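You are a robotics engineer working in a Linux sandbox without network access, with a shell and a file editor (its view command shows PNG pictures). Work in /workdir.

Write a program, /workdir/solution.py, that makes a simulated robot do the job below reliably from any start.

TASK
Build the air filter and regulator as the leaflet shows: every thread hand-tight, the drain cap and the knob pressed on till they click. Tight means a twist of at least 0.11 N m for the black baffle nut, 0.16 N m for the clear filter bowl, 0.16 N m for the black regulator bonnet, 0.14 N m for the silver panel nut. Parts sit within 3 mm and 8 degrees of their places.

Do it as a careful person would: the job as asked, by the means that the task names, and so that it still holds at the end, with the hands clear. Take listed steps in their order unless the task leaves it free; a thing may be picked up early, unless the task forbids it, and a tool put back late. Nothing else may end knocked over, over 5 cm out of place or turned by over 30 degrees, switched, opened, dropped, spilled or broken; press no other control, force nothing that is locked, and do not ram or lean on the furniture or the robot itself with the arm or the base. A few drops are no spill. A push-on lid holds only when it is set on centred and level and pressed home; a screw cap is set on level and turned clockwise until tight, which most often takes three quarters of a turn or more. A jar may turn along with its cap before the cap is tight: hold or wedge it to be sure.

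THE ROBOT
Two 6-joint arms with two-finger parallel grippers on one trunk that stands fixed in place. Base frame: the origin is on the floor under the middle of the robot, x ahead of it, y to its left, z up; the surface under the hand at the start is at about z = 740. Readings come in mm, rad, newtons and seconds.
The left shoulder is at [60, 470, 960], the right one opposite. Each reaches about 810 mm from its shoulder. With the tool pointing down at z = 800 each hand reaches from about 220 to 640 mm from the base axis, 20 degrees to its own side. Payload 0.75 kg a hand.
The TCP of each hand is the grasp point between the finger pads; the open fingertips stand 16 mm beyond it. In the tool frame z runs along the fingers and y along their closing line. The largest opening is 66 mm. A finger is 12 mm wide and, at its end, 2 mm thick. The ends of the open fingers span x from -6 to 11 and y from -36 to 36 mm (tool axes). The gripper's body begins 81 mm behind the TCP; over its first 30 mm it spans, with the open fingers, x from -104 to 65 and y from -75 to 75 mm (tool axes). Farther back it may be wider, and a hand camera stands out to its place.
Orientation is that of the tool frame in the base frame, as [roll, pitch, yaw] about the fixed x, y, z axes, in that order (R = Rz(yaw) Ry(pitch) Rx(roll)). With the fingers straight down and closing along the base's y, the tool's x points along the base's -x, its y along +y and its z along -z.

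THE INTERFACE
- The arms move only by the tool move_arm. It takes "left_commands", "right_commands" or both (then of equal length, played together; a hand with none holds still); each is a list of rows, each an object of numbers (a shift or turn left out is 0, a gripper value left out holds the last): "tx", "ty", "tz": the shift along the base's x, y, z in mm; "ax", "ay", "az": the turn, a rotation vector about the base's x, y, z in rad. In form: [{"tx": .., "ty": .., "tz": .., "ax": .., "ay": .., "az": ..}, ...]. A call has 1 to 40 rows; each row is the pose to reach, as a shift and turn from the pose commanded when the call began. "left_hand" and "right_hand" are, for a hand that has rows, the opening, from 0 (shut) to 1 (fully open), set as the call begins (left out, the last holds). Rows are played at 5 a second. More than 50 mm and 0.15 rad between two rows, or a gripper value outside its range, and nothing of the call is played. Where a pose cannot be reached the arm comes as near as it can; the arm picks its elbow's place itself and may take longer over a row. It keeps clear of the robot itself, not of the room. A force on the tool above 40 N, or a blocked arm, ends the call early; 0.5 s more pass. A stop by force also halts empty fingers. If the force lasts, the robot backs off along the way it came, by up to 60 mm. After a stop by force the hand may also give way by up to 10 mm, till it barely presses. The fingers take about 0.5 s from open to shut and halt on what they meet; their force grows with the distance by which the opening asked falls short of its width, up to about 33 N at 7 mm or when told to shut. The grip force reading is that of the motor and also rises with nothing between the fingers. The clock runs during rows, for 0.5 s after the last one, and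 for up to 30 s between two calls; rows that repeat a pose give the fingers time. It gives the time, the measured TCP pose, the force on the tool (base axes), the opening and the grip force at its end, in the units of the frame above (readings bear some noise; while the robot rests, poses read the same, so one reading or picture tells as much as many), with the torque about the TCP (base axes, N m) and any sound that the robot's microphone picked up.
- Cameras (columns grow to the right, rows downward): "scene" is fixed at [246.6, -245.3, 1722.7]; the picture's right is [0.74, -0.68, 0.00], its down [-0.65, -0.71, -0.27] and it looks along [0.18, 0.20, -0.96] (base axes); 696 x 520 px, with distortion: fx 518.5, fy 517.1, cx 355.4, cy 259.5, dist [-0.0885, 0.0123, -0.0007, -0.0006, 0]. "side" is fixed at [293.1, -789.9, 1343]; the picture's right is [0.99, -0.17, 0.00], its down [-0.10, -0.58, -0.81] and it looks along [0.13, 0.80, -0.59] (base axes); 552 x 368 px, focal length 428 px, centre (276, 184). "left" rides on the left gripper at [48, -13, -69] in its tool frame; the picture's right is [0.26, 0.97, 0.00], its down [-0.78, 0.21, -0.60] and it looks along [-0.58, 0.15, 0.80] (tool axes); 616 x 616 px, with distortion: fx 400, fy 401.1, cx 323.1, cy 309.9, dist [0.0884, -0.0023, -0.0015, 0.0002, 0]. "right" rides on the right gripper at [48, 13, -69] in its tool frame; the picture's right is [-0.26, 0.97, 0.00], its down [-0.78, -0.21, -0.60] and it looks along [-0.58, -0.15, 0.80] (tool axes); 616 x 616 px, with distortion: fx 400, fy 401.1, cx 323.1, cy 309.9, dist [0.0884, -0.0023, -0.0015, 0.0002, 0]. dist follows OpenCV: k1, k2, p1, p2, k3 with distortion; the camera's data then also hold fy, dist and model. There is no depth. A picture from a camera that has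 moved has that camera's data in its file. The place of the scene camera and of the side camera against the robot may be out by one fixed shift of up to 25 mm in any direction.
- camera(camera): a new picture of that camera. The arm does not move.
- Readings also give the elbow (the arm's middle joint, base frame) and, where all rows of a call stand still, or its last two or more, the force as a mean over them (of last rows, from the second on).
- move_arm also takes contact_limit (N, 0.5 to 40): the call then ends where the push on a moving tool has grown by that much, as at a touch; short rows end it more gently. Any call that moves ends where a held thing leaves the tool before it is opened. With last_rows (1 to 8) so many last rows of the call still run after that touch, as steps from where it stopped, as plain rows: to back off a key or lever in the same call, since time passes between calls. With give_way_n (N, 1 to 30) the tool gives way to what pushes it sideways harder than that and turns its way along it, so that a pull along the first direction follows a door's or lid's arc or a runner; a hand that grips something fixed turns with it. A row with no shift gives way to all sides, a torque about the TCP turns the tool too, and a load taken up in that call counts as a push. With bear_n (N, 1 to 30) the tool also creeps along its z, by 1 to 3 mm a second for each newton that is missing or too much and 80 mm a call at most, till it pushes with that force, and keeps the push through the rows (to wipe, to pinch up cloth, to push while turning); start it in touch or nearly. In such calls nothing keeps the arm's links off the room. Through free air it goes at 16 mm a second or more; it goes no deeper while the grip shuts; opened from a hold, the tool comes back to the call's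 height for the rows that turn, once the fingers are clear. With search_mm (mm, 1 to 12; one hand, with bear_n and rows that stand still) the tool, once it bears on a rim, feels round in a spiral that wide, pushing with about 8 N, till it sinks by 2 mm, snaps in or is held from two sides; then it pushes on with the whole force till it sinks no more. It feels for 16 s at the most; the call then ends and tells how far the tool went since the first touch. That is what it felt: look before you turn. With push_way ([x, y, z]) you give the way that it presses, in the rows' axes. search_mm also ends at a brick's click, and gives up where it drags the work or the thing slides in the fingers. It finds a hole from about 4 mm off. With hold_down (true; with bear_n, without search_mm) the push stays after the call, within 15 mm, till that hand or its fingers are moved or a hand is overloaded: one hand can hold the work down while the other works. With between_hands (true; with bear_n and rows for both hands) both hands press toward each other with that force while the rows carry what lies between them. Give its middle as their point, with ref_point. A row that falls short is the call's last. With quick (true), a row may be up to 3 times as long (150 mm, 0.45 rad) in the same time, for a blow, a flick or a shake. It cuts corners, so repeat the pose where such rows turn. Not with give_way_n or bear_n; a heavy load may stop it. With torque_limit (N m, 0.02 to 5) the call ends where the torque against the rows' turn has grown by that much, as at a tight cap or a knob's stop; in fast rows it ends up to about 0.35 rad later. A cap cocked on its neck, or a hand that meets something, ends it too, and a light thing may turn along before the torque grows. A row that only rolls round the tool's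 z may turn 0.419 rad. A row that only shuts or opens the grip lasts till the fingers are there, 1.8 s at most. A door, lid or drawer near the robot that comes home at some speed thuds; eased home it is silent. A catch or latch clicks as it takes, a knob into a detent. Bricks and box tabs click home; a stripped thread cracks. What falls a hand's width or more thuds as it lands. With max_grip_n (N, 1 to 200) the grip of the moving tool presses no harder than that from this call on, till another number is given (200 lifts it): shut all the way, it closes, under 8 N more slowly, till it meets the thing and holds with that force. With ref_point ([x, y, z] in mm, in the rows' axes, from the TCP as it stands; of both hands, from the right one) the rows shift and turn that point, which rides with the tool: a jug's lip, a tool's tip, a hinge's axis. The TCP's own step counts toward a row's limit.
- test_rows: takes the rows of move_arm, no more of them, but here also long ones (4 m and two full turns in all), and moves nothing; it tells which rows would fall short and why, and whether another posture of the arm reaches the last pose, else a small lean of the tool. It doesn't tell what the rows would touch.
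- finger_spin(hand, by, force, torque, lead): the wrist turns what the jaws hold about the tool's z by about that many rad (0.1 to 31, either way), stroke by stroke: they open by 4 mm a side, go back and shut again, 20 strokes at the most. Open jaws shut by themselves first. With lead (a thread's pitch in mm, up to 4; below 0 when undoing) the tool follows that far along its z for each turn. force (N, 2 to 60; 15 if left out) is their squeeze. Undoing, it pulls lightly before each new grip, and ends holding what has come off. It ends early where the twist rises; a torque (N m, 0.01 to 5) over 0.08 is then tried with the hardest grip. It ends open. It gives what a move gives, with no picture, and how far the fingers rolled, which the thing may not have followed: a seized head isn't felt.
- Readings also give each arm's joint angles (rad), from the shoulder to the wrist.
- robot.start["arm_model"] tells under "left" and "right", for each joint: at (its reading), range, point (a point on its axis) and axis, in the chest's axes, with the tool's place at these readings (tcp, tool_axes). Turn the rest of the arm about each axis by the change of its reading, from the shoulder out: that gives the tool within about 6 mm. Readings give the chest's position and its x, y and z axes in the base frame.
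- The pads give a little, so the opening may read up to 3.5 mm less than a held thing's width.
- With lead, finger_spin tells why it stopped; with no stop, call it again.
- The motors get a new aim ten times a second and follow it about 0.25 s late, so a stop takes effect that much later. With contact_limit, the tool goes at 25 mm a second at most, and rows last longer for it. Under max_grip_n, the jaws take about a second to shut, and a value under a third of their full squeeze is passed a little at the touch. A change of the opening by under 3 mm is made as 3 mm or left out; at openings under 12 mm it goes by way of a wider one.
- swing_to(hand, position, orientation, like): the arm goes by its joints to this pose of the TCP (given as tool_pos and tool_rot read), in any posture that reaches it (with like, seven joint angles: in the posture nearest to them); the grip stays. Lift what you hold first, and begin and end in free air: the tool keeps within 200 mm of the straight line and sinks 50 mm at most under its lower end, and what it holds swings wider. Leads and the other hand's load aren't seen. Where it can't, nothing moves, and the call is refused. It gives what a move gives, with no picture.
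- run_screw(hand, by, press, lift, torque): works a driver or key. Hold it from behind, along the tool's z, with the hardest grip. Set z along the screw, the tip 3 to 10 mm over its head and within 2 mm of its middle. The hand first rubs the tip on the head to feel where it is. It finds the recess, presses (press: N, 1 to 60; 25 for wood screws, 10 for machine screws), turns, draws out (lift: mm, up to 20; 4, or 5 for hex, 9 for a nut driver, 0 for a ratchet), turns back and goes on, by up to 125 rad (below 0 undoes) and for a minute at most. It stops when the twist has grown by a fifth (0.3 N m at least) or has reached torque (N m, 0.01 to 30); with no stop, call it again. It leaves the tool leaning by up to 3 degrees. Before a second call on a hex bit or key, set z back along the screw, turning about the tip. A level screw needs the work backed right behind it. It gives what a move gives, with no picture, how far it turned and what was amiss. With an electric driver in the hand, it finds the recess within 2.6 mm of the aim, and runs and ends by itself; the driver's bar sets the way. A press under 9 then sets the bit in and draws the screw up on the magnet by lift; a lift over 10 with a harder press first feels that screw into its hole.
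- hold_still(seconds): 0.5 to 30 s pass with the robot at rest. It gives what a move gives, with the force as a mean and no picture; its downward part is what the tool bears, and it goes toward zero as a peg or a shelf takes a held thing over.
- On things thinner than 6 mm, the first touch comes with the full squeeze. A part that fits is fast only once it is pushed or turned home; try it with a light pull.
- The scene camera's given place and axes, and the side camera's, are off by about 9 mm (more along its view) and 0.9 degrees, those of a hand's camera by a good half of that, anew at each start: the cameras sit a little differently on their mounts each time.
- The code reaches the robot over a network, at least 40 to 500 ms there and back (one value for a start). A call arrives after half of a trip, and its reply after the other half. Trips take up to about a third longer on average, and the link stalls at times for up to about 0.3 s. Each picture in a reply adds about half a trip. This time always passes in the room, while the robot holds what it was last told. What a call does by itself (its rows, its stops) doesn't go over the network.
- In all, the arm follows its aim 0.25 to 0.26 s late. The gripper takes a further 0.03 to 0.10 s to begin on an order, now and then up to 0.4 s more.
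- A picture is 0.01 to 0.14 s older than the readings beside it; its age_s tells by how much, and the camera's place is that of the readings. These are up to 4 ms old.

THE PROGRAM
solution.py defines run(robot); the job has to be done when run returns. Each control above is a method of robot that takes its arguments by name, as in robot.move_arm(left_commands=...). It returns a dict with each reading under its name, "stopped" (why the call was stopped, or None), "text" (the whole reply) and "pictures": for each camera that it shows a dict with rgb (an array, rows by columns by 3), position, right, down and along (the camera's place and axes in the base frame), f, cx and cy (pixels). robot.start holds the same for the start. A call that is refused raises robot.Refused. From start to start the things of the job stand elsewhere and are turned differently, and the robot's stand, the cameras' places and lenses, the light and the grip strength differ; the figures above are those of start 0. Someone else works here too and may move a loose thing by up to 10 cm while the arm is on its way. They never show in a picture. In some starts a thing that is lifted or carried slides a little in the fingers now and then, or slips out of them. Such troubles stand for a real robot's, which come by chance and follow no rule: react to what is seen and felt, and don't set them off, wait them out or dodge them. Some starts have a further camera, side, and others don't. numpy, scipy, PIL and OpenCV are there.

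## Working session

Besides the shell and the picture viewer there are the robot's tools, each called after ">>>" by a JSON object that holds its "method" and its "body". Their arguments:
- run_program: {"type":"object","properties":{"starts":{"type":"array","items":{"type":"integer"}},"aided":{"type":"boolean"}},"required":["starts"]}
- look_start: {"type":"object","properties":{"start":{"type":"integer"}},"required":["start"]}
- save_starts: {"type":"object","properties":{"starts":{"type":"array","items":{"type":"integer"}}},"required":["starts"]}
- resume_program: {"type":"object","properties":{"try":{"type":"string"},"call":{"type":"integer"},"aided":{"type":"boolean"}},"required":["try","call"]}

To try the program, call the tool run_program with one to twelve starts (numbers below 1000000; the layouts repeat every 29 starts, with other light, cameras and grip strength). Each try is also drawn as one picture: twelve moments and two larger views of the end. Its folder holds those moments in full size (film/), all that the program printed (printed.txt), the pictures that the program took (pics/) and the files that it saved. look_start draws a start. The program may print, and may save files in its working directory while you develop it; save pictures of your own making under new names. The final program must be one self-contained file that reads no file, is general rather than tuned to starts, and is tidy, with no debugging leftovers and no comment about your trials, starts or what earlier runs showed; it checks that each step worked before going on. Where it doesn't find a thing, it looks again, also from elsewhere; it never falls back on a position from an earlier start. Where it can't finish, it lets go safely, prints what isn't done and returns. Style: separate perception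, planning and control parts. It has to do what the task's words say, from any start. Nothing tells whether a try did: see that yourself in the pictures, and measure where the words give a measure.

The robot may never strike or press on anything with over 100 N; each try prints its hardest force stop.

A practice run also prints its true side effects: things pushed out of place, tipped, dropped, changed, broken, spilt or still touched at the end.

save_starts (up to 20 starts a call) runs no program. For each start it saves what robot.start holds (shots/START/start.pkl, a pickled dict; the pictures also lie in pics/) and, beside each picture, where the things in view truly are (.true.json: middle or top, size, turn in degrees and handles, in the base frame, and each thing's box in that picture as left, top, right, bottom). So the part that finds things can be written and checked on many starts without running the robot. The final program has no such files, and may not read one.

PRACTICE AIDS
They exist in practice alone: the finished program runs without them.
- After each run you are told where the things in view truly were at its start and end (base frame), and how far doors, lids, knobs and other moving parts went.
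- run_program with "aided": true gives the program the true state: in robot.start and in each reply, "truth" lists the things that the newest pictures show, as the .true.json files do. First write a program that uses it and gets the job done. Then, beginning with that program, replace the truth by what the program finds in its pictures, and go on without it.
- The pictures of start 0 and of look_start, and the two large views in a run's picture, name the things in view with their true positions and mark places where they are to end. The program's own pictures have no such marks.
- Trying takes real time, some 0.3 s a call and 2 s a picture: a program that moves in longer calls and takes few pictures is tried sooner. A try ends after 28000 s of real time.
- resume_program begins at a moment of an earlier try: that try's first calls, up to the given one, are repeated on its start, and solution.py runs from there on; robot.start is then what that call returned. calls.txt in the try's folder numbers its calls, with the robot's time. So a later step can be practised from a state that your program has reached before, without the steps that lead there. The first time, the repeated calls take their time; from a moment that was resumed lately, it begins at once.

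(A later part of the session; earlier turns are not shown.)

```bash
cd /workdir; cat src/25_picture.py src/30_belief.py
```

```text
# =====================================================================================
# Perception: pictures, and fitting a shape's edges to them (poses in the camera's frame)
# =====================================================================================

class Picture:
    def __init__(self, data):
        self.rgb = np.asarray(data["rgb"])
        axes = np.array([data["right"], data["down"], data["along"]], float).T
        self.given_pose = frame(data["position"], Rotation.from_matrix(axes).as_matrix())
        self.focal = np.array([data["f"], data.get("fy", data["f"])], float)
        self.centre = np.array([data["cx"], data["cy"]], float)
        self.distortion = np.array(data.get("dist", np.zeros(5)), float)
        self.tones = cv2.GaussianBlur((self.rgb / np.float32(255)) ** np.float32(0.7), (0, 0), 0.7)
        self.edge_maps = {}

    def project(self, points):
        depth = np.maximum(points[..., 2], 1e-3)
        x, y = points[..., 0] / depth, points[..., 1] / depth
        k1, k2, p1, p2, k3 = self.distortion
        r2 = np.minimum(x * x + y * y, 3.0)
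        gain = 1 + r2 * (k1 + r2 * (k2 + r2 * k3))
        u = x * gain + 2 * p1 * x * y + p2 * (r2 + 2 * x * x)
        v = y * gain + p1 * (r2 + 2 * y * y) + 2 * p2 * x * y
        return np.stack([u, v], -1) * self.focal + self.centre

    def rays(self, pixels):
        flat = (np.asarray(pixels, float).reshape(-1, 1, 2) - self.centre) / self.focal
        flat = cv2.undistortPoints(flat, np.eye(3), self.distortion).reshape(-1, 2)
        return unit(np.c_[flat, np.ones(len(flat))])

    def contains(self, pixels, border=4):
        size = np.array(self.rgb.shape[1::-1])
        return ((pixels > border) & (pixels < size - 1 - border)).all(-1)

    def tones_at(self, pixels):
        pixels = pixels.astype(np.float32)
        return cv2.remap(self.tones, pixels[..., 0], pixels[..., 1], cv2.INTER_LINEAR,
                         borderMode=cv2.BORDER_REPLICATE)

    def edge_map(self, blur):
        """For eight directions: how much each pixel's neighbourhood is like an edge across it."""
        if 0 not in self.edge_maps:
            gx = cv2.Sobel(self.tones, cv2.CV_32F, 1, 0, scale=1 / 8)
            gy = cv2.Sobel(self.tones, cv2.CV_32F, 0, 1, scale=1 / 8)
            xx, yy, xy = (gx * gx).sum(2), (gy * gy).sum(2), (gx * gy).sum(2)
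            size = np.sqrt(xx + yy) + 1e-6
            ridge = (size / cv2.dilate(size, np.ones((3, 3), np.uint8))) ** 2
            strength = np.clip(size / 0.025 - 0.2, 0, 1) * ridge
            angles = np.arange(8) * np.pi / 4
            self.edge_maps[0] = [
                strength * (0.5 + (float(np.cos(a)) * (xx - yy) / 2 + float(np.sin(a)) * xy) / size ** 2) ** 4
                for a in angles]
        if blur not in self.edge_maps:
            window = np.ones((2 * (blur // 2) + 1,) * 2, np.uint8)
            self.edge_maps[blur] = np.array([
                cv2.GaussianBlur(cv2.dilate(layer, window), (0, 0), 0.6 * blur)
                for layer in self.edge_maps[0]])
        return self.edge_maps[blur]

    def edge_likeness(self, pixels, normals, blur):
        layers = self.edge_map(blur)
        layer = np.rint(np.arctan2(normals[..., 1], normals[..., 0]) * 8 / np.pi).astype(int) % 8
        u = np.clip(np.rint(pixels[..., 0]).astype(int), 0, layers.shape[2] - 1)
        v = np.clip(np.rint(pixels[..., 1]).astype(int), 0, layers.shape[1] - 1)
        return layers[layer, v, u]

    def nearest_edges(self, pixels, normals, reach):
        """For each pixel, the offset along its normal to a near, clear edge, and how clear it is."""
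        offsets = np.arange(-reach - 1, reach + 1.01, 0.5)
        line = pixels[:, None] + offsets[:, None] * normals[:, None]
        aside = 1.2 * normals[:, None, ::-1] * [-1, 1]
        tones = sum(self.tones_at(line + k * aside) for k in (-1, 0, 1)) / 3
        slope, offsets = np.linalg.norm(tones[:, 2:] - tones[:, :-2], axis=2), offsets[2:-2]
        before, here, after = slope[:, :-2], slope[:, 1:-1], slope[:, 2:]
        clearness = np.where((here > before) & (here >= after) & (here > 0.01), here / 0.06, 0)
        merit = np.minimum(clearness, 0.9 + 0.1 * clearness) * np.exp(-1.4 * (offsets / reach) ** 2)
        best = np.arange(len(pixels)), merit.argmax(1)
        bend = np.minimum(before[best] - 2 * here[best] + after[best], -1e-9)
        refined = offsets[best[1]] + np.clip(0.25 * (before[best] - after[best]) / bend, -0.5, 0.5)
        return refined, np.minimum(clearness[best], 1)


@dataclass
class Sighting:
    """A fitted pose, with what the picture alone says about it."""
    pose: np.ndarray
    information: np.ndarray
    pull: np.ndarray
    samples: int
    support: float
    surprise: float

    @property
    def merit(self):
        return self.support - 0.004 * self.surprise


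class EdgeFit:
    """Fits a body to a picture. The blockers are pairs of a shape and its pose."""

    SAMPLE_GAP = 5.0
    FEWEST_SAMPLES = 14

    def __init__(self, picture, shapes, blockers=(), hides_itself=True):
        self.picture, self.shapes, self.hides_itself = picture, shapes, hides_itself
        self.blockers = [(shape, inverse(pose)) for shape, pose in blockers]

    def blocked(self, points):
        blocked = ~self.picture.contains(self.picture.project(points)) | (points[:, 2] < 20)
        for shape, back in self.blockers:
            blocked[~blocked] = shape.hides(apply(back, points[~blocked]), back[:3, 3])
        return blocked

    def outline(self, pose):
        """The visible edges, in the body's own frame."""
        eye = inverse(pose)[:3, 3]
        gap = self.SAMPLE_GAP * np.linalg.norm(eye) / self.picture.focal[0]
        outline = np.vstack([shape.outline(eye, gap) for shape in self.shapes])
        outline = outline[~self.blocked(apply(pose, outline[:, 0]))]
        for shape in self.shapes if self.hides_itself else ():
            outline = outline[~shape.hides(outline[:, 0] + 0.25 * outline[:, 2], eye)]
        return outline

    def linearised(self, outline, pose):
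        """The samples' pixels and normals, and how a step of the pose moves the pixels."""
        points, along, _ = moved_outline(pose, outline).transpose(1, 0, 2)
        pixels = self.picture.project(points)
        by_shift = (self.picture.project(points[:, None] + 0.01 * np.eye(3)) - pixels[:, None]) / 0.01
        by_turn = np.cross((points - pose[:3, 3])[:, :, None], by_shift, axis=1)
        normals = unit(np.einsum("nkp,nk->np", by_shift, along))[:, ::-1] * [-1, 1]
        return pixels, normals, np.concatenate([by_shift, by_turn], 1)

    def guesses(self, outline, pose, root):
        """A few promising poses, from ever narrower clouds drawn within the doubt."""
        pixels, normals, motion = self.linearised(outline[::len(outline) // 160 + 1], pose)
        motion = np.einsum("nkp,kj->jnp", motion, root)
        across = (motion * normals).sum(2)
        sway = across @ across.T / len(pixels)
        reaches = np.sqrt(np.maximum(np.linalg.eigvalsh(sway), 0))
        blurs = [blur for blur in (6, 3, 1) if blur < reaches[-1] * 1.5]
        if not blurs:
            return []
        random = np.random.default_rng(0)
        count = int(np.clip(150 * np.prod(np.maximum(1.5 * reaches / blurs[0], 1)), 500, 12000))
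        cloud = 1.3 * random.normal(size=(count, 6))
        for blur in np.repeat(blurs, 2):
            shifts = (cloud @ motion.reshape(6, -1)).reshape(len(cloud), -1, 2)
            merit = (self.picture.edge_likeness(pixels + shifts, normals, blur).mean(1)
                     - 0.004 * np.square(cloud).sum(1))
            order, leaders = np.argsort(-merit)[:1000], []
            while len(order) and len(leaders) < 16:
                leaders.append(cloud[order[0]])
                apart = cloud[order] - leaders[-1]
                order = order[((apart @ sway) * apart).sum(1) > (1.5 * blur) ** 2]
            scatter = np.linalg.cholesky(np.linalg.inv(np.eye(6) * 2 + sway / (0.6 * blur) ** 2))
            cloud = np.vstack([leaders, np.repeat(leaders, 70, 0)
                               + random.normal(size=(70 * len(leaders), 6)) @ scatter.T])
        return [nudged(pose, root @ leader) for leader in leaders[:3]]

    def refine(self, pose, expected, root):
        for reach in (4, 4, 3, 3, 2, 2):
            if reach != 3:
                outline = self.outline(pose)
            if len(outline) < self.FEWEST_SAMPLES:
                return None
            pixels, normals, motion = self.linearised(outline, pose)
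            offsets, clearness = self.picture.nearest_edges(pixels, normals, reach)
            rows = np.einsum("nkp,np->nk", motion, normals)
            swell = np.sign((outline[:, 2] @ pose[:3, :3].T * rows[:, :3]).sum(1))
            rows = np.c_[rows, swell]
            weights = clearness / (1 + (4 * offsets / reach) ** 2) / (1.0 + len(rows) / 200)
            normal = rows.T @ (rows * weights[:, None]) + np.diag([0] * 6 + [1 / 0.25 ** 2])
            right = rows.T @ (weights * offsets)
            information = normal[:6, :6] - np.outer(normal[6, :6], normal[6, :6]) / normal[6, 6]
            pull = right[:6] - normal[6, :6] * right[6] / normal[6, 6]
            away = difference(pose, expected)
            whitened = np.linalg.solve(np.eye(6) + root.T @ information @ root,
                                       root.T @ (pull + information @ away))
            step = root @ whitened - away
            pose = nudged(pose, step)
        support = np.mean(np.minimum(2.5 * clearness, 1) * np.exp(-(offsets / 1.2) ** 2))
        return Sighting(pose, information, pull - information @ step, len(outline),
                        float(support), float(whitened @ whitened))

    def best(self, expected, doubt):
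        """The best fit near the expected pose, or None where too little of the body shows."""
        values, vectors = np.linalg.eigh(doubt)
        root = vectors * np.sqrt(np.maximum(values, 0))
        outline = self.outline(expected)
        if len(outline) < self.FEWEST_SAMPLES:
            return None
        starts = [expected] + self.guesses(outline, expected, root)
        fits = [self.refine(start, expected, root) for start in starts]
        return max(filter(None, fits), key=lambda fit: fit.merit, default=None)


# =====================================================================================
# Perception: what is believed about the arms, their cameras and the things of the job.
# All are links of one tree whose small errors share a Gaussian; each sighting narrows it.
# =====================================================================================

def cross_matrix(v):
    return np.array([[0, -v[2], v[1]], [v[2], 0, -v[0]], [-v[1], v[0], 0]])


class Belief:
    def __init__(self):
        self.links = []
        self.covariance = np.zeros((0, 0))

    def enter(self, link):
        self.links.append(link)
        self.covariance = np.pad(self.covariance, (0, 6))
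        return slice(len(self.covariance) - 6, len(self.covariance))

    def relation(self, viewer, link):
        """How the errors move a link as seen from another, in that one's axes."""
        pose = link.pose
        jacobian = link.jacobian(pose[:3, 3]) - viewer.jacobian(pose[:3, 3])
        return np.kron(np.eye(2), viewer.pose[:3, :3].T) @ jacobian

    def doubt(self, viewer, link):
        jacobian = self.relation(viewer, link)
        return jacobian @ self.covariance @ jacobian.T

    def absorb(self, viewer, link, sighting):
        total = np.zeros(len(self.covariance))
        for _ in range(3):
            jacobian = self.relation(viewer, link)
            shared = self.covariance @ jacobian.T
            gain = shared @ np.linalg.inv(np.eye(6) + sighting.information @ jacobian @ shared)
            miss = difference(sighting.pose, link.seen_from(viewer)) + jacobian @ total
            step = gain @ (sighting.information @ miss + sighting.pull) - total
            for other in self.links:
                other.correct(step[other.slot])
            total += step
        self.covariance -= gain @ sighting.information @ shared.T
        self.covariance = (self.covariance + self.covariance.T) / 2


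class Link:
    """A frame at an offset from its parent, give or take a spread in its own axes."""

    def __init__(self, belief, parent=None, offset=None, spread=0.0, shapes=()):
        self.belief, self.shapes = belief, shapes
        self.slot = belief.enter(self)
        self.put(parent, np.eye(4) if offset is None else offset, spread)

    def put(self, parent, offset, spread):
        """Forgets what was known of this link and begins anew."""
        self.parent, self.offset, self.correction = parent, offset, np.eye(4)
        self.fade(0.0, spread)

    def fade(self, kept, spread):
        """Keeps a share of the present error and draws the rest anew."""
        covariance = self.belief.covariance
        covariance[self.slot] *= kept
        covariance[:, self.slot] *= kept
        self.loosen(np.sqrt(1 - kept ** 2) * np.asarray(spread))
        self.correction = nudged(np.eye(4), kept * difference(self.correction, np.eye(4)))

    def loosen(self, spread):
        self.belief.covariance[self.slot, self.slot] += np.eye(6) * np.square(spread)

    def hang_on(self, parent):
        """Goes over to another parent, staying where it is and as sure of it as before."""
        pose, covariance = self.pose, self.belief.covariance
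        rows = (np.kron(np.eye(2), pose[:3, :3].T)
                @ (self.jacobian(pose[:3, 3]) - parent.jacobian(pose[:3, 3])))
        covariance[self.slot] = rows @ covariance
        covariance[:, self.slot] = covariance @ rows.T
        self.parent, self.offset, self.correction = parent, inverse(parent.pose) @ pose, np.eye(4)

    def correct(self, step):
        self.correction = self.correction @ frame(step[:3], turn(step[3:]))

    @property
    def pose(self):
        own = self.offset @ self.correction
        return own if self.parent is None else self.parent.pose @ own

    def seen_from(self, viewer):
        return inverse(viewer.pose) @ self.pose

    def jacobian(self, point):
        """How the errors shift and turn a point that rides on this link."""
        jacobian = np.zeros((6, len(self.belief.covariance)))
        link = self
        while link is not None:
            pose = link.pose
            axes = pose[:3, :3]
            jacobian[:, link.slot] = np.block([[axes, cross_matrix(pose[:3, 3] - point) @ axes],
                                               [np.zeros((3, 3)), axes]])
            link = link.parent
        return jacobian


class HandModel:
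    """Where a hand and its camera truly are, given what the motors read."""

    STAND_SPREAD = (5, 5, 4, 0.006, 0.006, 0)
    JOINT_SPREADS = [(0, 0, 0, 0.002, 0.002, 0.035), (0, 0, 0, 0.003, 0.035, 0),
                     (0, 0.5, 1, 0.003, 0.035, 0.003), (0.5, 0.5, 1, 0.003, 0, 0.035),
                     (0, 0, 0, 0.003, 0.035, 0), (0, 0, 0, 0.003, 0, 0.035),
                     (3, 3, 3, 0.01, 0.01, 0)]
    DRIFT = np.repeat([0.5, 0.002], 3)
    JITTER = np.repeat([0.25, 0.001], 3)
    MOUNT_SPREAD = (3.5, 3.5, 6, 0.008, 0.008, 0.008)

    def __init__(self, belief, hand, start):
        self.hand, self.read = hand, read_pose(start, hand)
        self.chain = [Link(belief, None, None, self.STAND_SPREAD)]
        for spread in self.JOINT_SPREADS:
            self.chain.append(Link(belief, self.chain[-1], None, spread))
        self.drift = Link(belief, self.chain[-1], None, self.DRIFT)
        self.tool = Link(belief, self.drift, None, self.JITTER)
        self.pinch = Link(belief, self.tool)
        mount = inverse(self.read) @ Picture(start["pictures"][hand]).given_pose
        self.camera = Link(belief, self.tool, mount, self.MOUNT_SPREAD)
        self.follow(start)

    def steps(self, angles):
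        shoulder, *rest = joint_steps(self.hand, angles)
        return [frame(SHOULDER[self.hand]), frame(rotation=shoulder[..., :3, :3]), *rest]

    def follow(self, reply):
        read = read_pose(reply, self.hand)
        moved = np.linalg.norm(difference(read, self.read) * np.repeat([1, 200], 3))
        if moved > 0:
            self.drift.fade(np.exp(-moved / 150), self.DRIFT)
            self.tool.fade(0.0, self.JITTER)
        self.read, self.angles = read, joints_for(self.hand, read)
        for link, step in zip(self.chain, self.steps(self.angles)):
            link.offset = step
        self.opening = float(reply[self.hand + "_grip_width"])
        self.tool.shapes = finger_shapes(round(self.opening, 1))

    def truly_at(self, angles):
        steps = [step @ link.correction for step, link in zip(self.steps(angles), self.chain)]
        return reduce(np.matmul, steps) @ self.drift.correction

    def angles_for(self, tool):
        """The joint readings at which the tool truly has this pose, or each of these."""
        read = tool @ inverse(self.truly_at(self.angles)) @ self.read
        for _ in range(4):
            angles = joints_for(self.hand, read)
            read = tool_at(self.hand, angles) @ inverse(self.truly_at(angles)) @ tool
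        return joints_for(self.hand, read)
```

```bash
cd /workdir; cat src/35_catalog.py src/40_scene.py
```

```text
# =====================================================================================
# The things of the job. The body's frame lies between its two axes, under its plate.
# A part's frame lies in the middle of its bottom, as the leaflet shows it.
# =====================================================================================

TABLE_TOP, MAT_TOP, BODY_LEVEL = 740.0, 752.0, 754.1
STUD_TOP = 116.2
FILTER, REGULATOR = np.array([0.0, 48.0, 0.0]), np.array([0.0, -48.0, 0.0])
MAT = Block((-194.7, -329.5, -13.3), (104.7, 329.8, -2.1), 0.7)
MAT_CORE = Block(MAT.low + 2, MAT.high - 2, 0)
WORK_AREA = Block((-241, -560, -60), (215, 414, -14.1), 0)
BOSS = [(21.45, 48.2, 0), (21.45, 60.5, 0), (20.05, 62.2, 1)]
BODY_SHAPES = [
    MAT,
    Block((-49.7, -94.7, 0), (49.7, 94.7, 11.95), 0.7),
    Block((-32.05, 15.9, 12.4), (32.05, 80.1, 48.25), 4.15),
    Block((-32.05, -80.1, 12.4), (32.05, -15.9, 48.25), 4.15),
    Block((-19.9, -20, 15.4), (19.9, 20, 42.75), 3.4),
    Turned(BOSS + [(2.85, 62.2, 0), (2.85, 115.2, 0), (1.85, 116.2, 1), (0, 116.2, 0)], frame(FILTER)),
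    Turned(BOSS + [(8, 62.2, 0), (7, 60.9, 1), (7, 50, 0), (0, 50, 0)], frame(REGULATOR)),
    Turned([(15.7, 32, 1), (15.7, 40.8, 0), (14.6, 40.8, 1), (0, 40.8, 0)],
           frame(REGULATOR + 31.4 * UP, about_y(-np.pi / 2))),
    prism([(11.5 * np.cos(a), 30 + 11.5 * np.sin(a)) for a in np.arange(6) * np.pi / 3], -90, 90),
]
STANDS = [Turned([(radius, -2, 0), (radius, top, 0), (0, top, 0)], frame((x, y, 0)))
          for x, y, radius, top in [(-145, 135, 20.4, 5), (-145, -135, 4.5, 7), (-145, -210, 8.5, 5),
                                    (-60, -210, 7.5, 7)]]
STANDS += [Block((-177, 129.5, -2), (-113, 140.5, 4), 0)]
STUD_ROOM = Turned([(6, 0, 0), (6, STUD_TOP, 0)], frame(FILTER))
LEAFLET = [Block((180 + 0.6 * low, -220, -14), (420, 220, low + 30), 0) for low in range(-14, 250, 30)]
ROOM_SHAPES = [Block((-500, -2000, 0), (2000, 2000, TABLE_TOP), 0), Block((-500, -800, 0), (180, 800, 845), 0)]


@dataclass
class Hold:
    """Where the fingers meet a part."""
    height: float
    width: float
    depth: float         # behind the fingertips
    aside: float = 0.0   # from the part's axis, for a ring that is taken by its wall
    across: float = 3.3  # along the fingertips' edge
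    room: float = 14.0   # by which they are opened wider beforehand


@dataclass(eq=False)
class Kind:
    name: str
    axis: np.ndarray     # of the filter or of the regulator
    entry: float         # height of its bottom where it first meets what guides it
    seat: float          # height of its bottom when it is home
    squeeze: float
    holds: list
    colours: list        # logarithms of red, green and blue, less those of the mat
    profile: list
    shiny: bool = False
    reversible: bool = False
    twist: float = 0.0   # that makes its thread tight
    push: Hold = None    # where it is pressed home
    clicks: bool = False
    soft: bool = False
    drop: float = 0.0    # how far above its seat it is let go

    def __post_init__(self):
        self.shape = Turned(self.profile)
        self.radius, self.height = self.shape.profile.max(0)

    @cached_property
    def rests(self):
        """The tilts at which it can lie still on a flat top."""
        corners = np.vstack([self.shape.profile, self.shape.profile * [-1, 1]]) - [0, self.height / 2]
        hull, tilts = ConvexHull(corners), []
        for ends, (out, up, _) in zip(corners[hull.simplices], hull.equations):
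            low, high = sorted(ends @ [-up, out])
            if out > -1e-6 and high - low > max(5, 0.3 * self.radius) and low < 1 and high > -1:
                tilts.append(np.arccos(-up))
        return [tilt for tilt in sorted(tilts) if tilt < 2 or not self.reversible]


KINDS = [
    Kind("small valve spring", REGULATOR, 62.2, 50, 8, [Hold(18, 12.3, 2)], [(0.07, 0.04, 0.14)],
         [(4.7, 0, 0), (5.55, 0, 0), (6.15, 0.6, 1), (6.15, 21.4, 1), (5.55, 22, 0), (5.2, 22, 0),
          (4.7, 21.4, 1), (4.7, 0, 0)], shiny=True, reversible=True),
    Kind("red bowl seal", FILTER, 62.2, 48.2, 10, [Hold(3.5, 3, 1, side, 6.2, 10) for side in (23.5, -23.5)],
         [(0.15, -0.45, -0.55)],
         [(22.1, 1, 1), (23.1, 0, 0), (24.1, 0, 1), (25.1, 1, 1), (25.1, 4.2, 1), (24.1, 5.2, 0),
          (23.1, 5.2, 0), (22.1, 4.2, 1), (22.1, 1, 0)], shiny=True, reversible=True, drop=14,
         push=Hold(5.2, 45.5, 0, 0, 7, 0)),
    Kind("brass poppet", REGULATOR, 72, 63.5, 8, [Hold(13, 15, 2)], [(-0.7, -0.8, -0.9), (0.15, 0, -0.15)],
         [(0, 0, 0), (3.9, 0, 1), (3.9, 8.5, 0), (7.5, 8.5, 1), (7.5, 15, 1), (7.5, 17.2, 1),
          (2.4, 17.2, 1), (2.4, 29.4, 1), (1.8, 30, 0), (0, 30, 0)], shiny=True),
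    Kind("white swirl vane", FILTER, 116.2, 62.2, 8, [Hold(6.5, 33, 2)], [(0.33, 0.27, 0.33)],
         [(3.65, 0, 0), (16.55, 0, 1), (16.55, 11.8, 1), (15.05, 11.8, 1), (8.9, 11.8, 1),
          (3.65, 11.8, 1), (3.65, 0, 0)], reversible=True),
    Kind("white valve seat", REGULATOR, 93.5, 62.2, 8, [Hold(12, 28.2, 3)], [(0.41, 0.35, 0.43)],
         [(2.95, 0, 0), (14.1, 0, 1), (14.1, 22.1, 1), (13.2, 23, 1), (2.95, 23, 1), (2.95, 0, 0)]),
    Kind("bronze filter element", FILTER, 116.2, 74.2, 8, [Hold(17, 26, 4)], [(0.14, -0.17, -0.61)],
         [(3.6, 0, 0), (12, 0, 1), (13, 1, 1), (13, 31.2, 1), (12, 32.2, 1), (4.6, 32.2, 0),
          (3.6, 31.2, 1), (3.6, 0, 0)], reversible=True),
    Kind("black diaphragm", REGULATOR, 93.5, 85.4, 5, [Hold(8.5, 13.8, 1.5)], [(-0.3, -0.39, -0.39)],
         [(0, 0, 0), (19.35, 0, 1), (19.35, 1.5, 1), (15, 1.5, 1), (15, 3, 1), (6.9, 3, 1),
          (6.9, 12.6, 1), (5.45, 14, 1), (0, 14, 0)], shiny=True, soft=True),
    Kind("black baffle nut", FILTER, 116.2, 106.2, 15, [Hold(11, 22.1, 2)], [(-1.34, -1.42, -1.3)],
         [(3.3, 0, 0), (17.05, 0, 1), (17.05, 2.5, 1), (11.05, 2.5, 1), (11.05, 14.5, 1),
          (3.3, 14.5, 1), (3.3, 0, 0)], twist=0.11),
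    Kind("green main spring", REGULATOR, 99.6, 88.3, 8, [Hold(20, 21.6, 4)], [(-0.87, -0.45, -0.77)],
         [(7.75, 0, 0), (9.8, 0, 0), (10.8, 1.2, 1), (10.8, 30.7, 1), (9.5, 32, 0), (8.75, 32, 0),
          (7.75, 30.7, 1), (7.75, 0, 0)], reversible=True),
    Kind("steel spring button", REGULATOR, 120.3, 114.3, 8, [Hold(11, 22.1, 1.5)], [(0.24, 0.18, 0.27)],
         [(0, 0, 0), (7, 0, 1), (7, 6.2, 0), (11.05, 6.2, 1), (11.05, 14.3, 1), (10.05, 15.3, 1),
          (3, 15.3, 1), (0, 13.3, 0)], shiny=True),
    Kind("black regulator bonnet", REGULATOR, 129.6, 48.2, 25, [Hold(40, 51.2, 8), Hold(76, 30.4, 6)],
         [(-1.18, -1.27, -1.15)],
         [(0, 45, 0), (22.5, 45, 0), (22.5, 0, 1), (25.6, 0, 1), (25.6, 48.5, 1), (20, 52.6, 1),
          (15.5, 52.6, 0), (15.5, 63, 0), (15.2, 63, 0), (15.2, 87.5, 1), (13.7, 89, 1), (0, 89, 0)],
         twist=0.16),
    Kind("clear filter bowl", FILTER, 121, 53, 15, [Hold(58, 50.2, 6)], [(-0.15, -0.09, 0.09)],
         [(0, 0, 0), (25.1, 0, 1), (25.1, 7.4, 1), (25.1, 70, 0), (22.7, 77.2, 0), (13.8, 83.8, 0),
          (4.45, 85.7, 1), (4.45, 95, 1), (3.45, 96, 1), (1.5, 96, 1), (0, 96, 0)], twist=0.16),
    Kind("silver panel nut", REGULATOR, 137.2, 101, 15, [Hold(5.5, 46.4, 1)], [(0.2, 0.08, 0.1)],
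         [(16.3, 0, 1), (23.2, 0, 1), (23.2, 8.8, 1), (22.35, 9.6, 1), (17.15, 9.6, 1),
          (16.3, 8.8, 1), (16.3, 0, 0)], shiny=True, reversible=True, twist=0.14),
    Kind("black bowl guard", FILTER, 135, 48.2, 10, [Hold(54, 56.8, 3)], [(-0.93, -0.93, -0.89)],
         [(25.85, 0, 1), (28.4, 0, 1), (28.4, 60, 1), (25.85, 60, 1), (25.85, 0, 0)], reversible=True),
    Kind("blue adjusting knob", REGULATOR, 137.2, 115, 15, [Hold(17, 42.4, 4)], [(-0.96, -0.44, 0.2)],
         [(0, 0, 0), (21.1, 0, 1), (21.1, 28, 1), (19, 31, 1), (0, 31, 0)], clicks=True,
         push=Hold(31, 0, 0, 0, 7, 3)),
    Kind("orange drain cap", FILTER, 149, 139, 15, [Hold(8, 17.4, 2)], [(0.37, -0.48, -0.94)],
         [(0, 0, 0), (8.6, 0, 1), (8.6, 14, 1), (7.6, 15, 1), (0, 15, 0)], clicks=True,
         push=Hold(15, 0, 0, 0, 7, 3)),
]


# =====================================================================================
# Perception: the scene, kept up to date from the hand cameras' pictures
# =====================================================================================

class Part(Link):
    def __init__(self, belief, kind):
        super().__init__(belief, shapes=[kind.shape])
        self.kind, self.known = kind, False

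    def lies(self, scene, pose, spread):
        """It is found with this pose in the body's frame, give or take a spread in the body's axes."""
        self.put(scene.body, pose, 0)
        axes = np.kron(np.eye(2), pose[:3, :3].T)
        self.belief.covariance[self.slot, self.slot] = axes @ np.diag(np.square(spread)) @ axes.T
        self.known = True

    @property
    def middle(self):
        return apply(self.pose, UP * self.kind.height / 2)

    @property
    def reach(self):
        return np.hypot(self.kind.radius, self.kind.height / 2)


class Scene:
    def __init__(self, start):
        self.belief = Belief()
        self.room = Link(self.belief)
        self.hands = {hand: HandModel(self.belief, hand, start) for hand in HANDS}
        self.body = Link(self.belief, shapes=BODY_SHAPES)
        self.parts = [Part(self.belief, kind) for kind in KINDS]

    def follow(self, reply):
        for model in self.hands.values():
            model.follow(reply)

    def seat_of(self, kind, height=None):
        return self.body.pose @ frame(kind.axis + UP * (kind.seat if height is None else height))

    def on_seat(self, part):
        """How far a part is from its seat, and how far its axis leans."""
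        pose = part.seen_from(self.body)
        lean = np.arccos(np.clip(abs(pose[2, 2]) if part.kind.reversible else pose[2, 2], -1, 1))
        return apply(pose, UP * part.kind.height / 2) - part.kind.axis - UP * (part.kind.seat + part.kind.height / 2), lean

    def guide_of(self, kind):
        """The part whose top another first meets, if there is one."""
        return next((part for part in self.parts[:KINDS.index(kind)] if part.kind.axis is kind.axis
                     and abs(part.kind.seat + part.kind.height - kind.entry) < 2), None)

    def blockers(self, hand, link):
        """What may stand between a hand's camera and a link."""
        camera = self.hands[hand].camera
        back, blockers = inverse(camera.pose), []
        for part in self.parts:
            if part.known and part is not link:
                if isinstance(link, Part):
                    here, there = apply(back, [link.middle, part.middle])
                    span = (link.reach + 15) / np.linalg.norm(here) + part.reach / np.linalg.norm(there)
                    if angle_between(here, there) > 1.1 * span:
                        continue
                blockers.append((part.kind.shape, back @ part.pose))
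        if link is not self.body:
            blockers += [(shape, back @ self.body.pose) for shape in [MAT_CORE] + BODY_SHAPES[1:]]
        for name, model in self.hands.items():
            shapes = model.tool.shapes + (GRIPPER_SHAPES[name] if name != hand else [])
            blockers += [(shape, back @ model.tool.pose) for shape in shapes]
        return blockers

    def fit(self, hand, picture, link):
        camera = self.hands[hand].camera
        fit = EdgeFit(picture, link.shapes, self.blockers(hand, link))
        return fit.best(link.seen_from(camera), self.belief.doubt(camera, link))

    def sight(self, hand, picture, link, support=0.5):
        """Takes in where a picture shows a link, if it does so clearly."""
        sighting = self.fit(hand, picture, link)
        if sighting is None or sighting.support < support or sighting.surprise > 30:
            return None
        self.belief.absorb(self.hands[hand].camera, link, sighting)
        return sighting

    def sight_fingers(self, hand, picture):
        """Finds how a camera sits on its hand."""
        model = self.hands[hand]
        sighting = EdgeFit(picture, model.tool.shapes, hides_itself=False).best(
            model.tool.seen_from(model.camera), self.belief.doubt(model.camera, model.tool))
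        if sighting is None or sighting.support < 0.88:
            return False
        self.belief.absorb(model.camera, model.tool, sighting)
        return True

    def pinched(self, hand, part, point, width):
        """The fingers have shut on a part: they centre it, and it may have swung or given between them."""
        model = self.hands[hand]
        pose = part.seen_from(model.tool)
        axis = unit(pose[:3, 2] * [1, 0, 1])
        height = (point - pose[:3, 3]) @ pose[:3, 2]
        middle = apply(pose, UP * height) * [1, 0, 1]
        model.pinch.put(model.tool, frame(middle), (1.0, 0.5, 1.0, 0.02, 0.05, 0.02))
        part.put(model.pinch, frame(point * [0, 1, 0] - axis * height, about_y(np.arctan2(axis[0], axis[2]))), 0)
        if part.kind.soft:
            part.shapes = [Turned(part.kind.profile, np.diag([1, min(model.opening / width, 1), 1, 1]))]

    def let_go(self, part, spread):
        part.hang_on(self.body)
        part.loosen(spread)
        part.shapes = [part.kind.shape]

    def sight_body_from_afar(self, picture):
        """Finds the body in a fixed camera's picture, as well as that camera's place is known."""
        back = inverse(picture.given_pose)
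        axes = np.kron(np.eye(2), back[:3, :3])
        doubt = axes @ np.diag(np.square([60, 70, 12, 0.015, 0.015, 0.04])) @ axes.T
        fits = [EdgeFit(picture, BODY_SHAPES).best(back @ frame((500, y, BODY_LEVEL)), doubt)
                for y in (0, -100, 100)]
        best = max(filter(None, fits), key=lambda fit: fit.support, default=None)
        if best is None or best.support < 0.45:
            return False
        pose = picture.given_pose @ best.pose
        level = frame((*pose[:2, 3], BODY_LEVEL), about_z(np.arctan2(pose[1, 0], pose[0, 0])))
        self.body.put(None, level, (20, 20, 0.3, 0.001, 0.001, 0.02))
        return True
```

```bash
cd /workdir; cat src/45_finding.py
```

```text
# =====================================================================================
# Perception: finding the parts that lie about. What differs from the bare mat and table is
# matched with each part's silhouette in the ways it can rest, then with its edges and colour.
# Poses are in the body's frame. Colours are logarithms of red, green and blue, less the mat's.
# =====================================================================================

WOOD = np.array([0.28, 0.02, -0.21], np.float32)
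GROUND = np.array([column for shape in [WORK_AREA, *BODY_SHAPES[:2], STANDS[0]]
                   for column in shape.columns(np.eye(4))])
LEANS = np.radians([18, 29, 40])


def paint(canvas, picture, shapes, pose, origin=(0, 0)):
    """Adds the silhouette of shapes that have this pose before the camera."""
    for lump in (lump for shape in shapes for lump in shape.lumps):
        points = apply(pose, lump)
        points = points[points[:, 2] > 4]
        if len(points) > 2:
            pixels = np.clip(picture.project(points) - origin, -3000, 3000)
            cv2.fillConvexPoly(canvas, cv2.convexHull(np.rint(pixels * 8).astype(np.int32)), 1, shift=3)
    return canvas


@lru_cache(maxsize=None)
def disc(radius):
    return cv2.getStructuringElement(cv2.MORPH_ELLIPSE, (2 * radius + 1,) * 2)


def grown(mask, pixels):
    return cv2.dilate(mask.astype(np.uint8), disc(pixels)) > 0


def within(block, points):
    return ((points > block.low) & (points < block.high))[..., :2].all(-1)


def likeness(kind, colours):
    """From 0 to 1, how well colours go with a part."""
    own = np.array(kind.colours)
    change = colours[..., None, :] - own
    hue = change.std(-1) / (0.07 + 0.25 * own.std(-1))
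    return np.exp(-(hue ** 2 + (change.mean(-1) / (0.7 if kind.shiny else 0.4)) ** 2) / 2).max(-1)


@dataclass
class Rest:
    """A way in which a part may lie: how it is turned, on what, and how sure that makes its pose."""
    kind: Kind
    rotation: np.ndarray
    ground: float
    spread: tuple
    leaning: bool = False

    @cached_property
    def level(self):
        """The height of the part's middle."""
        return self.ground - ((self.kind.shape.rings - UP * self.kind.height / 2) @ self.rotation[2]).min()

    def along(self, eye, ray):
        middle = eye + ray * (self.level - eye[2]) / min(ray[2], -0.05)
        return frame(middle - self.rotation[:, 2] * self.kind.height / 2, self.rotation)

    def odds(self, pose):
        """Near 1 for a pose that is usual, not sunk into the ground, and borne by it."""
        points = apply(pose, self.kind.shape.rings.reshape(-1, 3))
        outside = np.maximum(beside(GROUND, points), points[:, 2:] - GROUND[:, 6])
        if self.leaning:
            unborne = outside[:, 1].min() - 1
        else:
            unborne = beside(GROUND[GROUND[:, 6] == self.ground], apply(pose, UP * self.kind.height / 2)).min()
        return (1.0 if self.rotation[2, 2] > 0.7 else 0.8) * np.exp(-(max(-outside.min() - 1.5, unborne, 0) / 5) ** 2)


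def rests_near(kind, point, tilts):
    """The ways in which a part may rest about here, in lists of those that differ only a little."""
    around = point + about_z(np.arange(8) * np.pi / 4)[:, :, 0] * (10 + 0.3 * kind.height)
    grounds = np.where(beside(GROUND, np.vstack([around, point])) <= 0, GROUND[:, 6], -np.inf).max(1)
    count = 18 if kind.height > 50 else 12
    for ground, tilt in product(np.unique(grounds[np.isfinite(grounds)]), tilts):
        if np.sin(tilt) < 0.01:
            yield [Rest(kind, about_y(tilt), ground, (3, 3, 0.6, 0.006, 0.006, 0))]
        else:
            yield [Rest(kind, about_z(heading) @ about_y(tilt), ground, (3, 3, 0.8, 0.04, 0.04, 0.17))
                   for heading in np.arange(count // 2 if kind.reversible else count) * 2 * np.pi / count]
    outward = (point - np.clip(point, MAT.low + kind.radius, MAT.high - kind.radius))[:2]
    if min(tilts, default=1) < 0.01 and max(kind.radius - 10, 0) < np.linalg.norm(outward) < 2 * kind.radius + 10:
        yield [Rest(kind, about_z(np.arctan2(*outward[::-1])) @ about_y(lean), WORK_AREA.high[2],
                    (3, 3, 1.5, 0.12, 0.12, 0), leaning=True) for lean in LEANS]


@dataclass
class Find:
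    rest: Rest
    pose: np.ndarray
    merit: float
    close: bool = False

    @property
    def middle(self):
        return apply(self.pose, UP * self.rest.kind.height / 2)

    def overlaps(self, other):
        mine, theirs = (np.array(find.rest.kind.shape.columns(find.pose)) for find in (self, other))
        return beside(mine, theirs).min() < 0 or beside(theirs, mine).min() < 0


class Clutter:
    """What a hand's picture shows besides the mat, the table and all that is known."""

    def __init__(self, scene, hand, picture):
        self.picture, camera = picture, scene.hands[hand].camera
        self.body = scene.body.seen_from(camera)
        self.blockers = scene.blockers(hand, None)
        size = picture.rgb.shape[:2]
        self.eye = inverse(self.body)[:3, 3]
        self.rays = picture.rays(np.indices(size)[::-1].reshape(2, -1).T).reshape(*size, 3) @ self.body[:3, :3]
        on_mat, on_table = (self.eye + self.rays * (self.eye[2] - top) / np.maximum(-self.rays[..., 2:], 1e-3)
                            for top in (MAT.high[2], WORK_AREA.high[2]))
        mat = within(MAT, on_mat)
        wood = within(WORK_AREA, on_table) & ~mat & ~within(MAT, on_table)
        self.scale = picture.focal[0] / (self.eye[2] - MAT.high[2])

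        model = scene.hands[hand]
        self.hidden = paint(np.zeros(size, np.uint8), picture, model.tool.shapes, model.tool.seen_from(camera)) > 0
        known = paint(np.zeros(size, np.uint8), picture, LEAFLET + STANDS[1:], self.body)
        for shape, pose in self.blockers:
            paint(known, picture, [] if shape is MAT_CORE else [shape], pose)
        self.open = ~grown(known, 3) & (mat | within(WORK_AREA, on_table))
        margin = int(1.5 + 1.5 * self.scale)
        mat, wood = ~grown(~mat, margin), ~grown(~wood, margin)

        self.colour = np.log(cv2.GaussianBlur(picture.rgb.astype(np.float32), (0, 0), 0.8) + 6)
        self.colour -= self.light(mat & self.open, wood & self.open)
        hue = WOOD - WOOD.mean()
        woodiness = np.where(mat | wood, wood, np.clip(self.colour @ hue / (hue @ hue), 0, 1)).astype(np.float32)
        oddness = self.oddness(self.colour - woodiness[..., None] * WOOD, np.where(mat, 0.045, 0.11), 0.65)
        self.odd = np.where(self.open, np.clip(oddness - 0.5, 0, 1), 0.5).astype(np.float32)

    @staticmethod
    def oddness(change, tint, shade):
        """Over 1 where a change of colour is more than shade or grain can make."""
        brighter = change.mean(-1)
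        hue = np.linalg.norm(change - brighter[..., None], axis=-1)
        return np.hypot(hue / (tint + 0.12 * np.abs(brighter)), brighter / np.where(brighter > 0, 0.27, shade))

    def light(self, mat, wood):
        """The colour that the mat would have at each pixel."""
        bare = np.where(wood[..., None], self.colour - WOOD, self.colour)[::4, ::4]
        ground = (mat | wood)[::4, ::4]
        light = np.median(bare[ground], axis=0) if ground.any() else np.zeros(3)
        for tint, span in ((0.16, 60), (0.1, 30), (0.07, 16)):
            weight = (ground & (self.oddness(bare - light, tint, 0.3) < 1.0)).astype(np.float32)
            blur = partial(cv2.GaussianBlur, ksize=(0, 0), sigmaX=span * self.scale / 4)
            light = (blur(bare * weight[..., None]) + 0.02 * light) / (blur(weight) + 0.02)[..., None]
        return cv2.resize(light.astype(np.float32), self.colour.shape[1::-1])

    def shows(self, points, radius):
        """Whether each of these places is in clear and near view, with so much room round it."""
        points = apply(self.body, points)
        pixels = np.rint(self.picture.project(points)).astype(int)
        inside = self.picture.contains(pixels) & (points[:, 2] > 0) & (np.linalg.norm(points, axis=1) < 430)
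        room = cv2.distanceTransform(np.pad(~self.hidden, 1).astype(np.uint8), cv2.DIST_L2, 3)
        pixels[~inside] = 0
        return inside & (room[pixels[:, 1], pixels[:, 0]] * points[:, 2] > radius * self.picture.focal[0])

    def patches(self):
        """The pixels (columns and rows) of each odd patch that is large enough for a part."""
        odd = cv2.medianBlur(self.odd, 5) > 0.5
        count, labels = cv2.connectedComponents(grown(odd, 2).astype(np.uint8))
        pixels, labels = np.argwhere(odd)[:, ::-1], labels[odd]
        patches = (pixels[labels == label] for label in range(1, count))
        return [patch for patch in patches if len(patch) > 25 * self.scale ** 2]

    def silhouette(self, kind, pose):
        """A part's silhouette with a border, and the pixel at which the middle of that is."""
        seen = self.body @ pose
        middle = apply(seen, UP * kind.height / 2)
        pixel = np.rint(self.picture.project(middle)).astype(int)
        half = int(min(np.abs(self.picture.project(apply(seen, kind.shape.rings)) - pixel).max(), 300)) + 5
        canvas = np.zeros((2 * half + 1,) * 2, np.uint8)
        return paint(canvas, self.picture, [kind.shape], seen, pixel - half), pixel

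    @staticmethod
    def around(image, low, high, fill):
        """The part of an image from one pixel to another, filled out where it has none."""
        size = np.array(image.shape[1::-1])
        first, last = np.clip(low, 0, size), np.clip(high + 1, 0, size)
        part = np.full((*(high + 1 - low)[::-1], *image.shape[2:]), fill, image.dtype)
        if (last > first).all():
            (a, b), (c, d) = first - low, last - low
            part[b:d, a:c] = image[first[1]:last[1], first[0]:last[0]]
        return part

    @staticmethod
    def rims(inside):
        """A band within a silhouette's edge, and one outside it."""
        width = max(3, len(inside) // 30)
        return (inside - cv2.erode(inside, disc(width)),
                cv2.dilate(inside, disc(width + 1)) - cv2.dilate(inside, disc(1)))

    def match(self, rest, low, high):
        """Where between two pixels a part's rim best has odd pixels inside it and plain ones outside."""
        middle = (low + high) // 2
        inside, _ = self.silhouette(rest.kind, rest.along(self.eye, self.rays[middle[1], middle[0]]))
        inner, outer = (band.astype(np.float32) / max(int(band.sum()), 1) for band in self.rims(inside))
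        half = len(inside) // 2
        merits = cv2.matchTemplate(self.around(self.odd, low - half, high + half, 0.5), inner - outer, cv2.TM_CCORR)
        row, column = np.unravel_index(merits.argmax(), merits.shape)
        return Find(rest, rest.along(self.eye, self.rays[low[1] + row, low[0] + column]), float(merits.max()))

    def looks_like(self, kind, pose):
        """How much the pixels in and round a part's silhouette speak for it."""
        inside, pixel = self.silhouette(kind, pose)
        odd, open_, colour = (self.around(image, pixel - len(inside) // 2, pixel + len(inside) // 2, 0)
                              for image in (self.odd, self.open, self.colour))
        inner, outer = (odd[(band > 0) & open_] for band in self.rims(inside))
        weights = cv2.erode(inside, disc(1)) * open_ * odd ** 2
        if min(len(inner), len(outer), weights.sum()) < 8:
            return 0.0
        shown = len(inner) / self.rims(inside)[0].sum()
        return float(np.sqrt(max(inner.mean() - outer.mean(), 0) * shown)
                     * likeness(kind, np.average(colour, (0, 1), weights)))

    def confirmed(self, find):
        """The find with its pose fitted to the edges, and a merit that counts them too."""
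        rest, axes = find.rest, np.kron(np.eye(2), self.body[:3, :3])
        sighting = EdgeFit(self.picture, [rest.kind.shape], self.blockers).best(
            self.body @ find.pose, axes @ np.diag(np.square(rest.spread)) @ axes.T)
        if sighting is None:
            return Find(rest, find.pose, 0.0)
        pose = inverse(self.body) @ sighting.pose
        edges = max(sighting.merit - 0.35, 0) / 0.5 * (1 - np.exp(-sighting.samples / 30))
        found = Find(rest, pose, self.looks_like(rest.kind, pose) * edges * rest.odds(pose))
        found.info = (self.looks_like(rest.kind, pose), sighting.support, sighting.surprise, sighting.samples, rest.odds(pose))
        return found

    def finds_at(self, patch, kind, tilts):
        low, high = patch.min(0), patch.max(0)
        ray = self.rays[tuple((low + high)[::-1] // 2)]
        point = self.eye + ray * (min(kind.radius, kind.height / 2) - 8 - self.eye[2]) / min(ray[2], -0.05)
        radius = kind.radius * self.picture.focal[0] / np.linalg.norm(point - self.eye)
        if (likeness(kind, self.colour[patch[:, 1], patch[:, 0]]) > 0.2).sum() > 0.45 * radius ** 2:
            for rests in rests_near(kind, point, tilts):
                find = max((self.match(rest, low, high) for rest in rests), key=lambda find: find.merit)
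                if find.merit > 0.12 and self.looks_like(kind, find.pose) * find.rest.odds(find.pose) > 0.18:
                    yield self.confirmed(find)

    def finds(self, kinds, closely=None):
        """All that may be one of these parts, or with closely all near that spot. Away from
        it, odd ways to lie are tried only where standing explains little."""
        finds, thorough = [], closely is not None
        for patch in self.patches():
            if thorough:
                spot = apply(self.body, closely)
                apart = np.linalg.norm(patch - self.picture.project(spot), axis=1).min()
                if apart * spot[2] > 25 * self.picture.focal[0]:
                    continue
            standing = [find for kind in kinds for find in self.finds_at(patch, kind, kind.rests[:1])]
            best = max(standing, key=lambda find: find.merit, default=None)
            finds += standing
            if (thorough or best is None or best.merit < 0.5
                    or self.silhouette(best.rest.kind, best.pose)[0].sum() < 0.6 * len(patch)):
                finds += [find for kind in kinds for find in self.finds_at(patch, kind, kind.rests[1:])]
        return finds


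def sorted_out(finds, least):
    """The best finds such that no part is found twice and no two in the same place."""
    chosen = []
    for find in sorted(finds, key=lambda find: -find.merit):
        if find.merit > least and not any(find.rest.kind is other.rest.kind or find.overlaps(other) for other in chosen):
            chosen.append(find)
    return chosen
```

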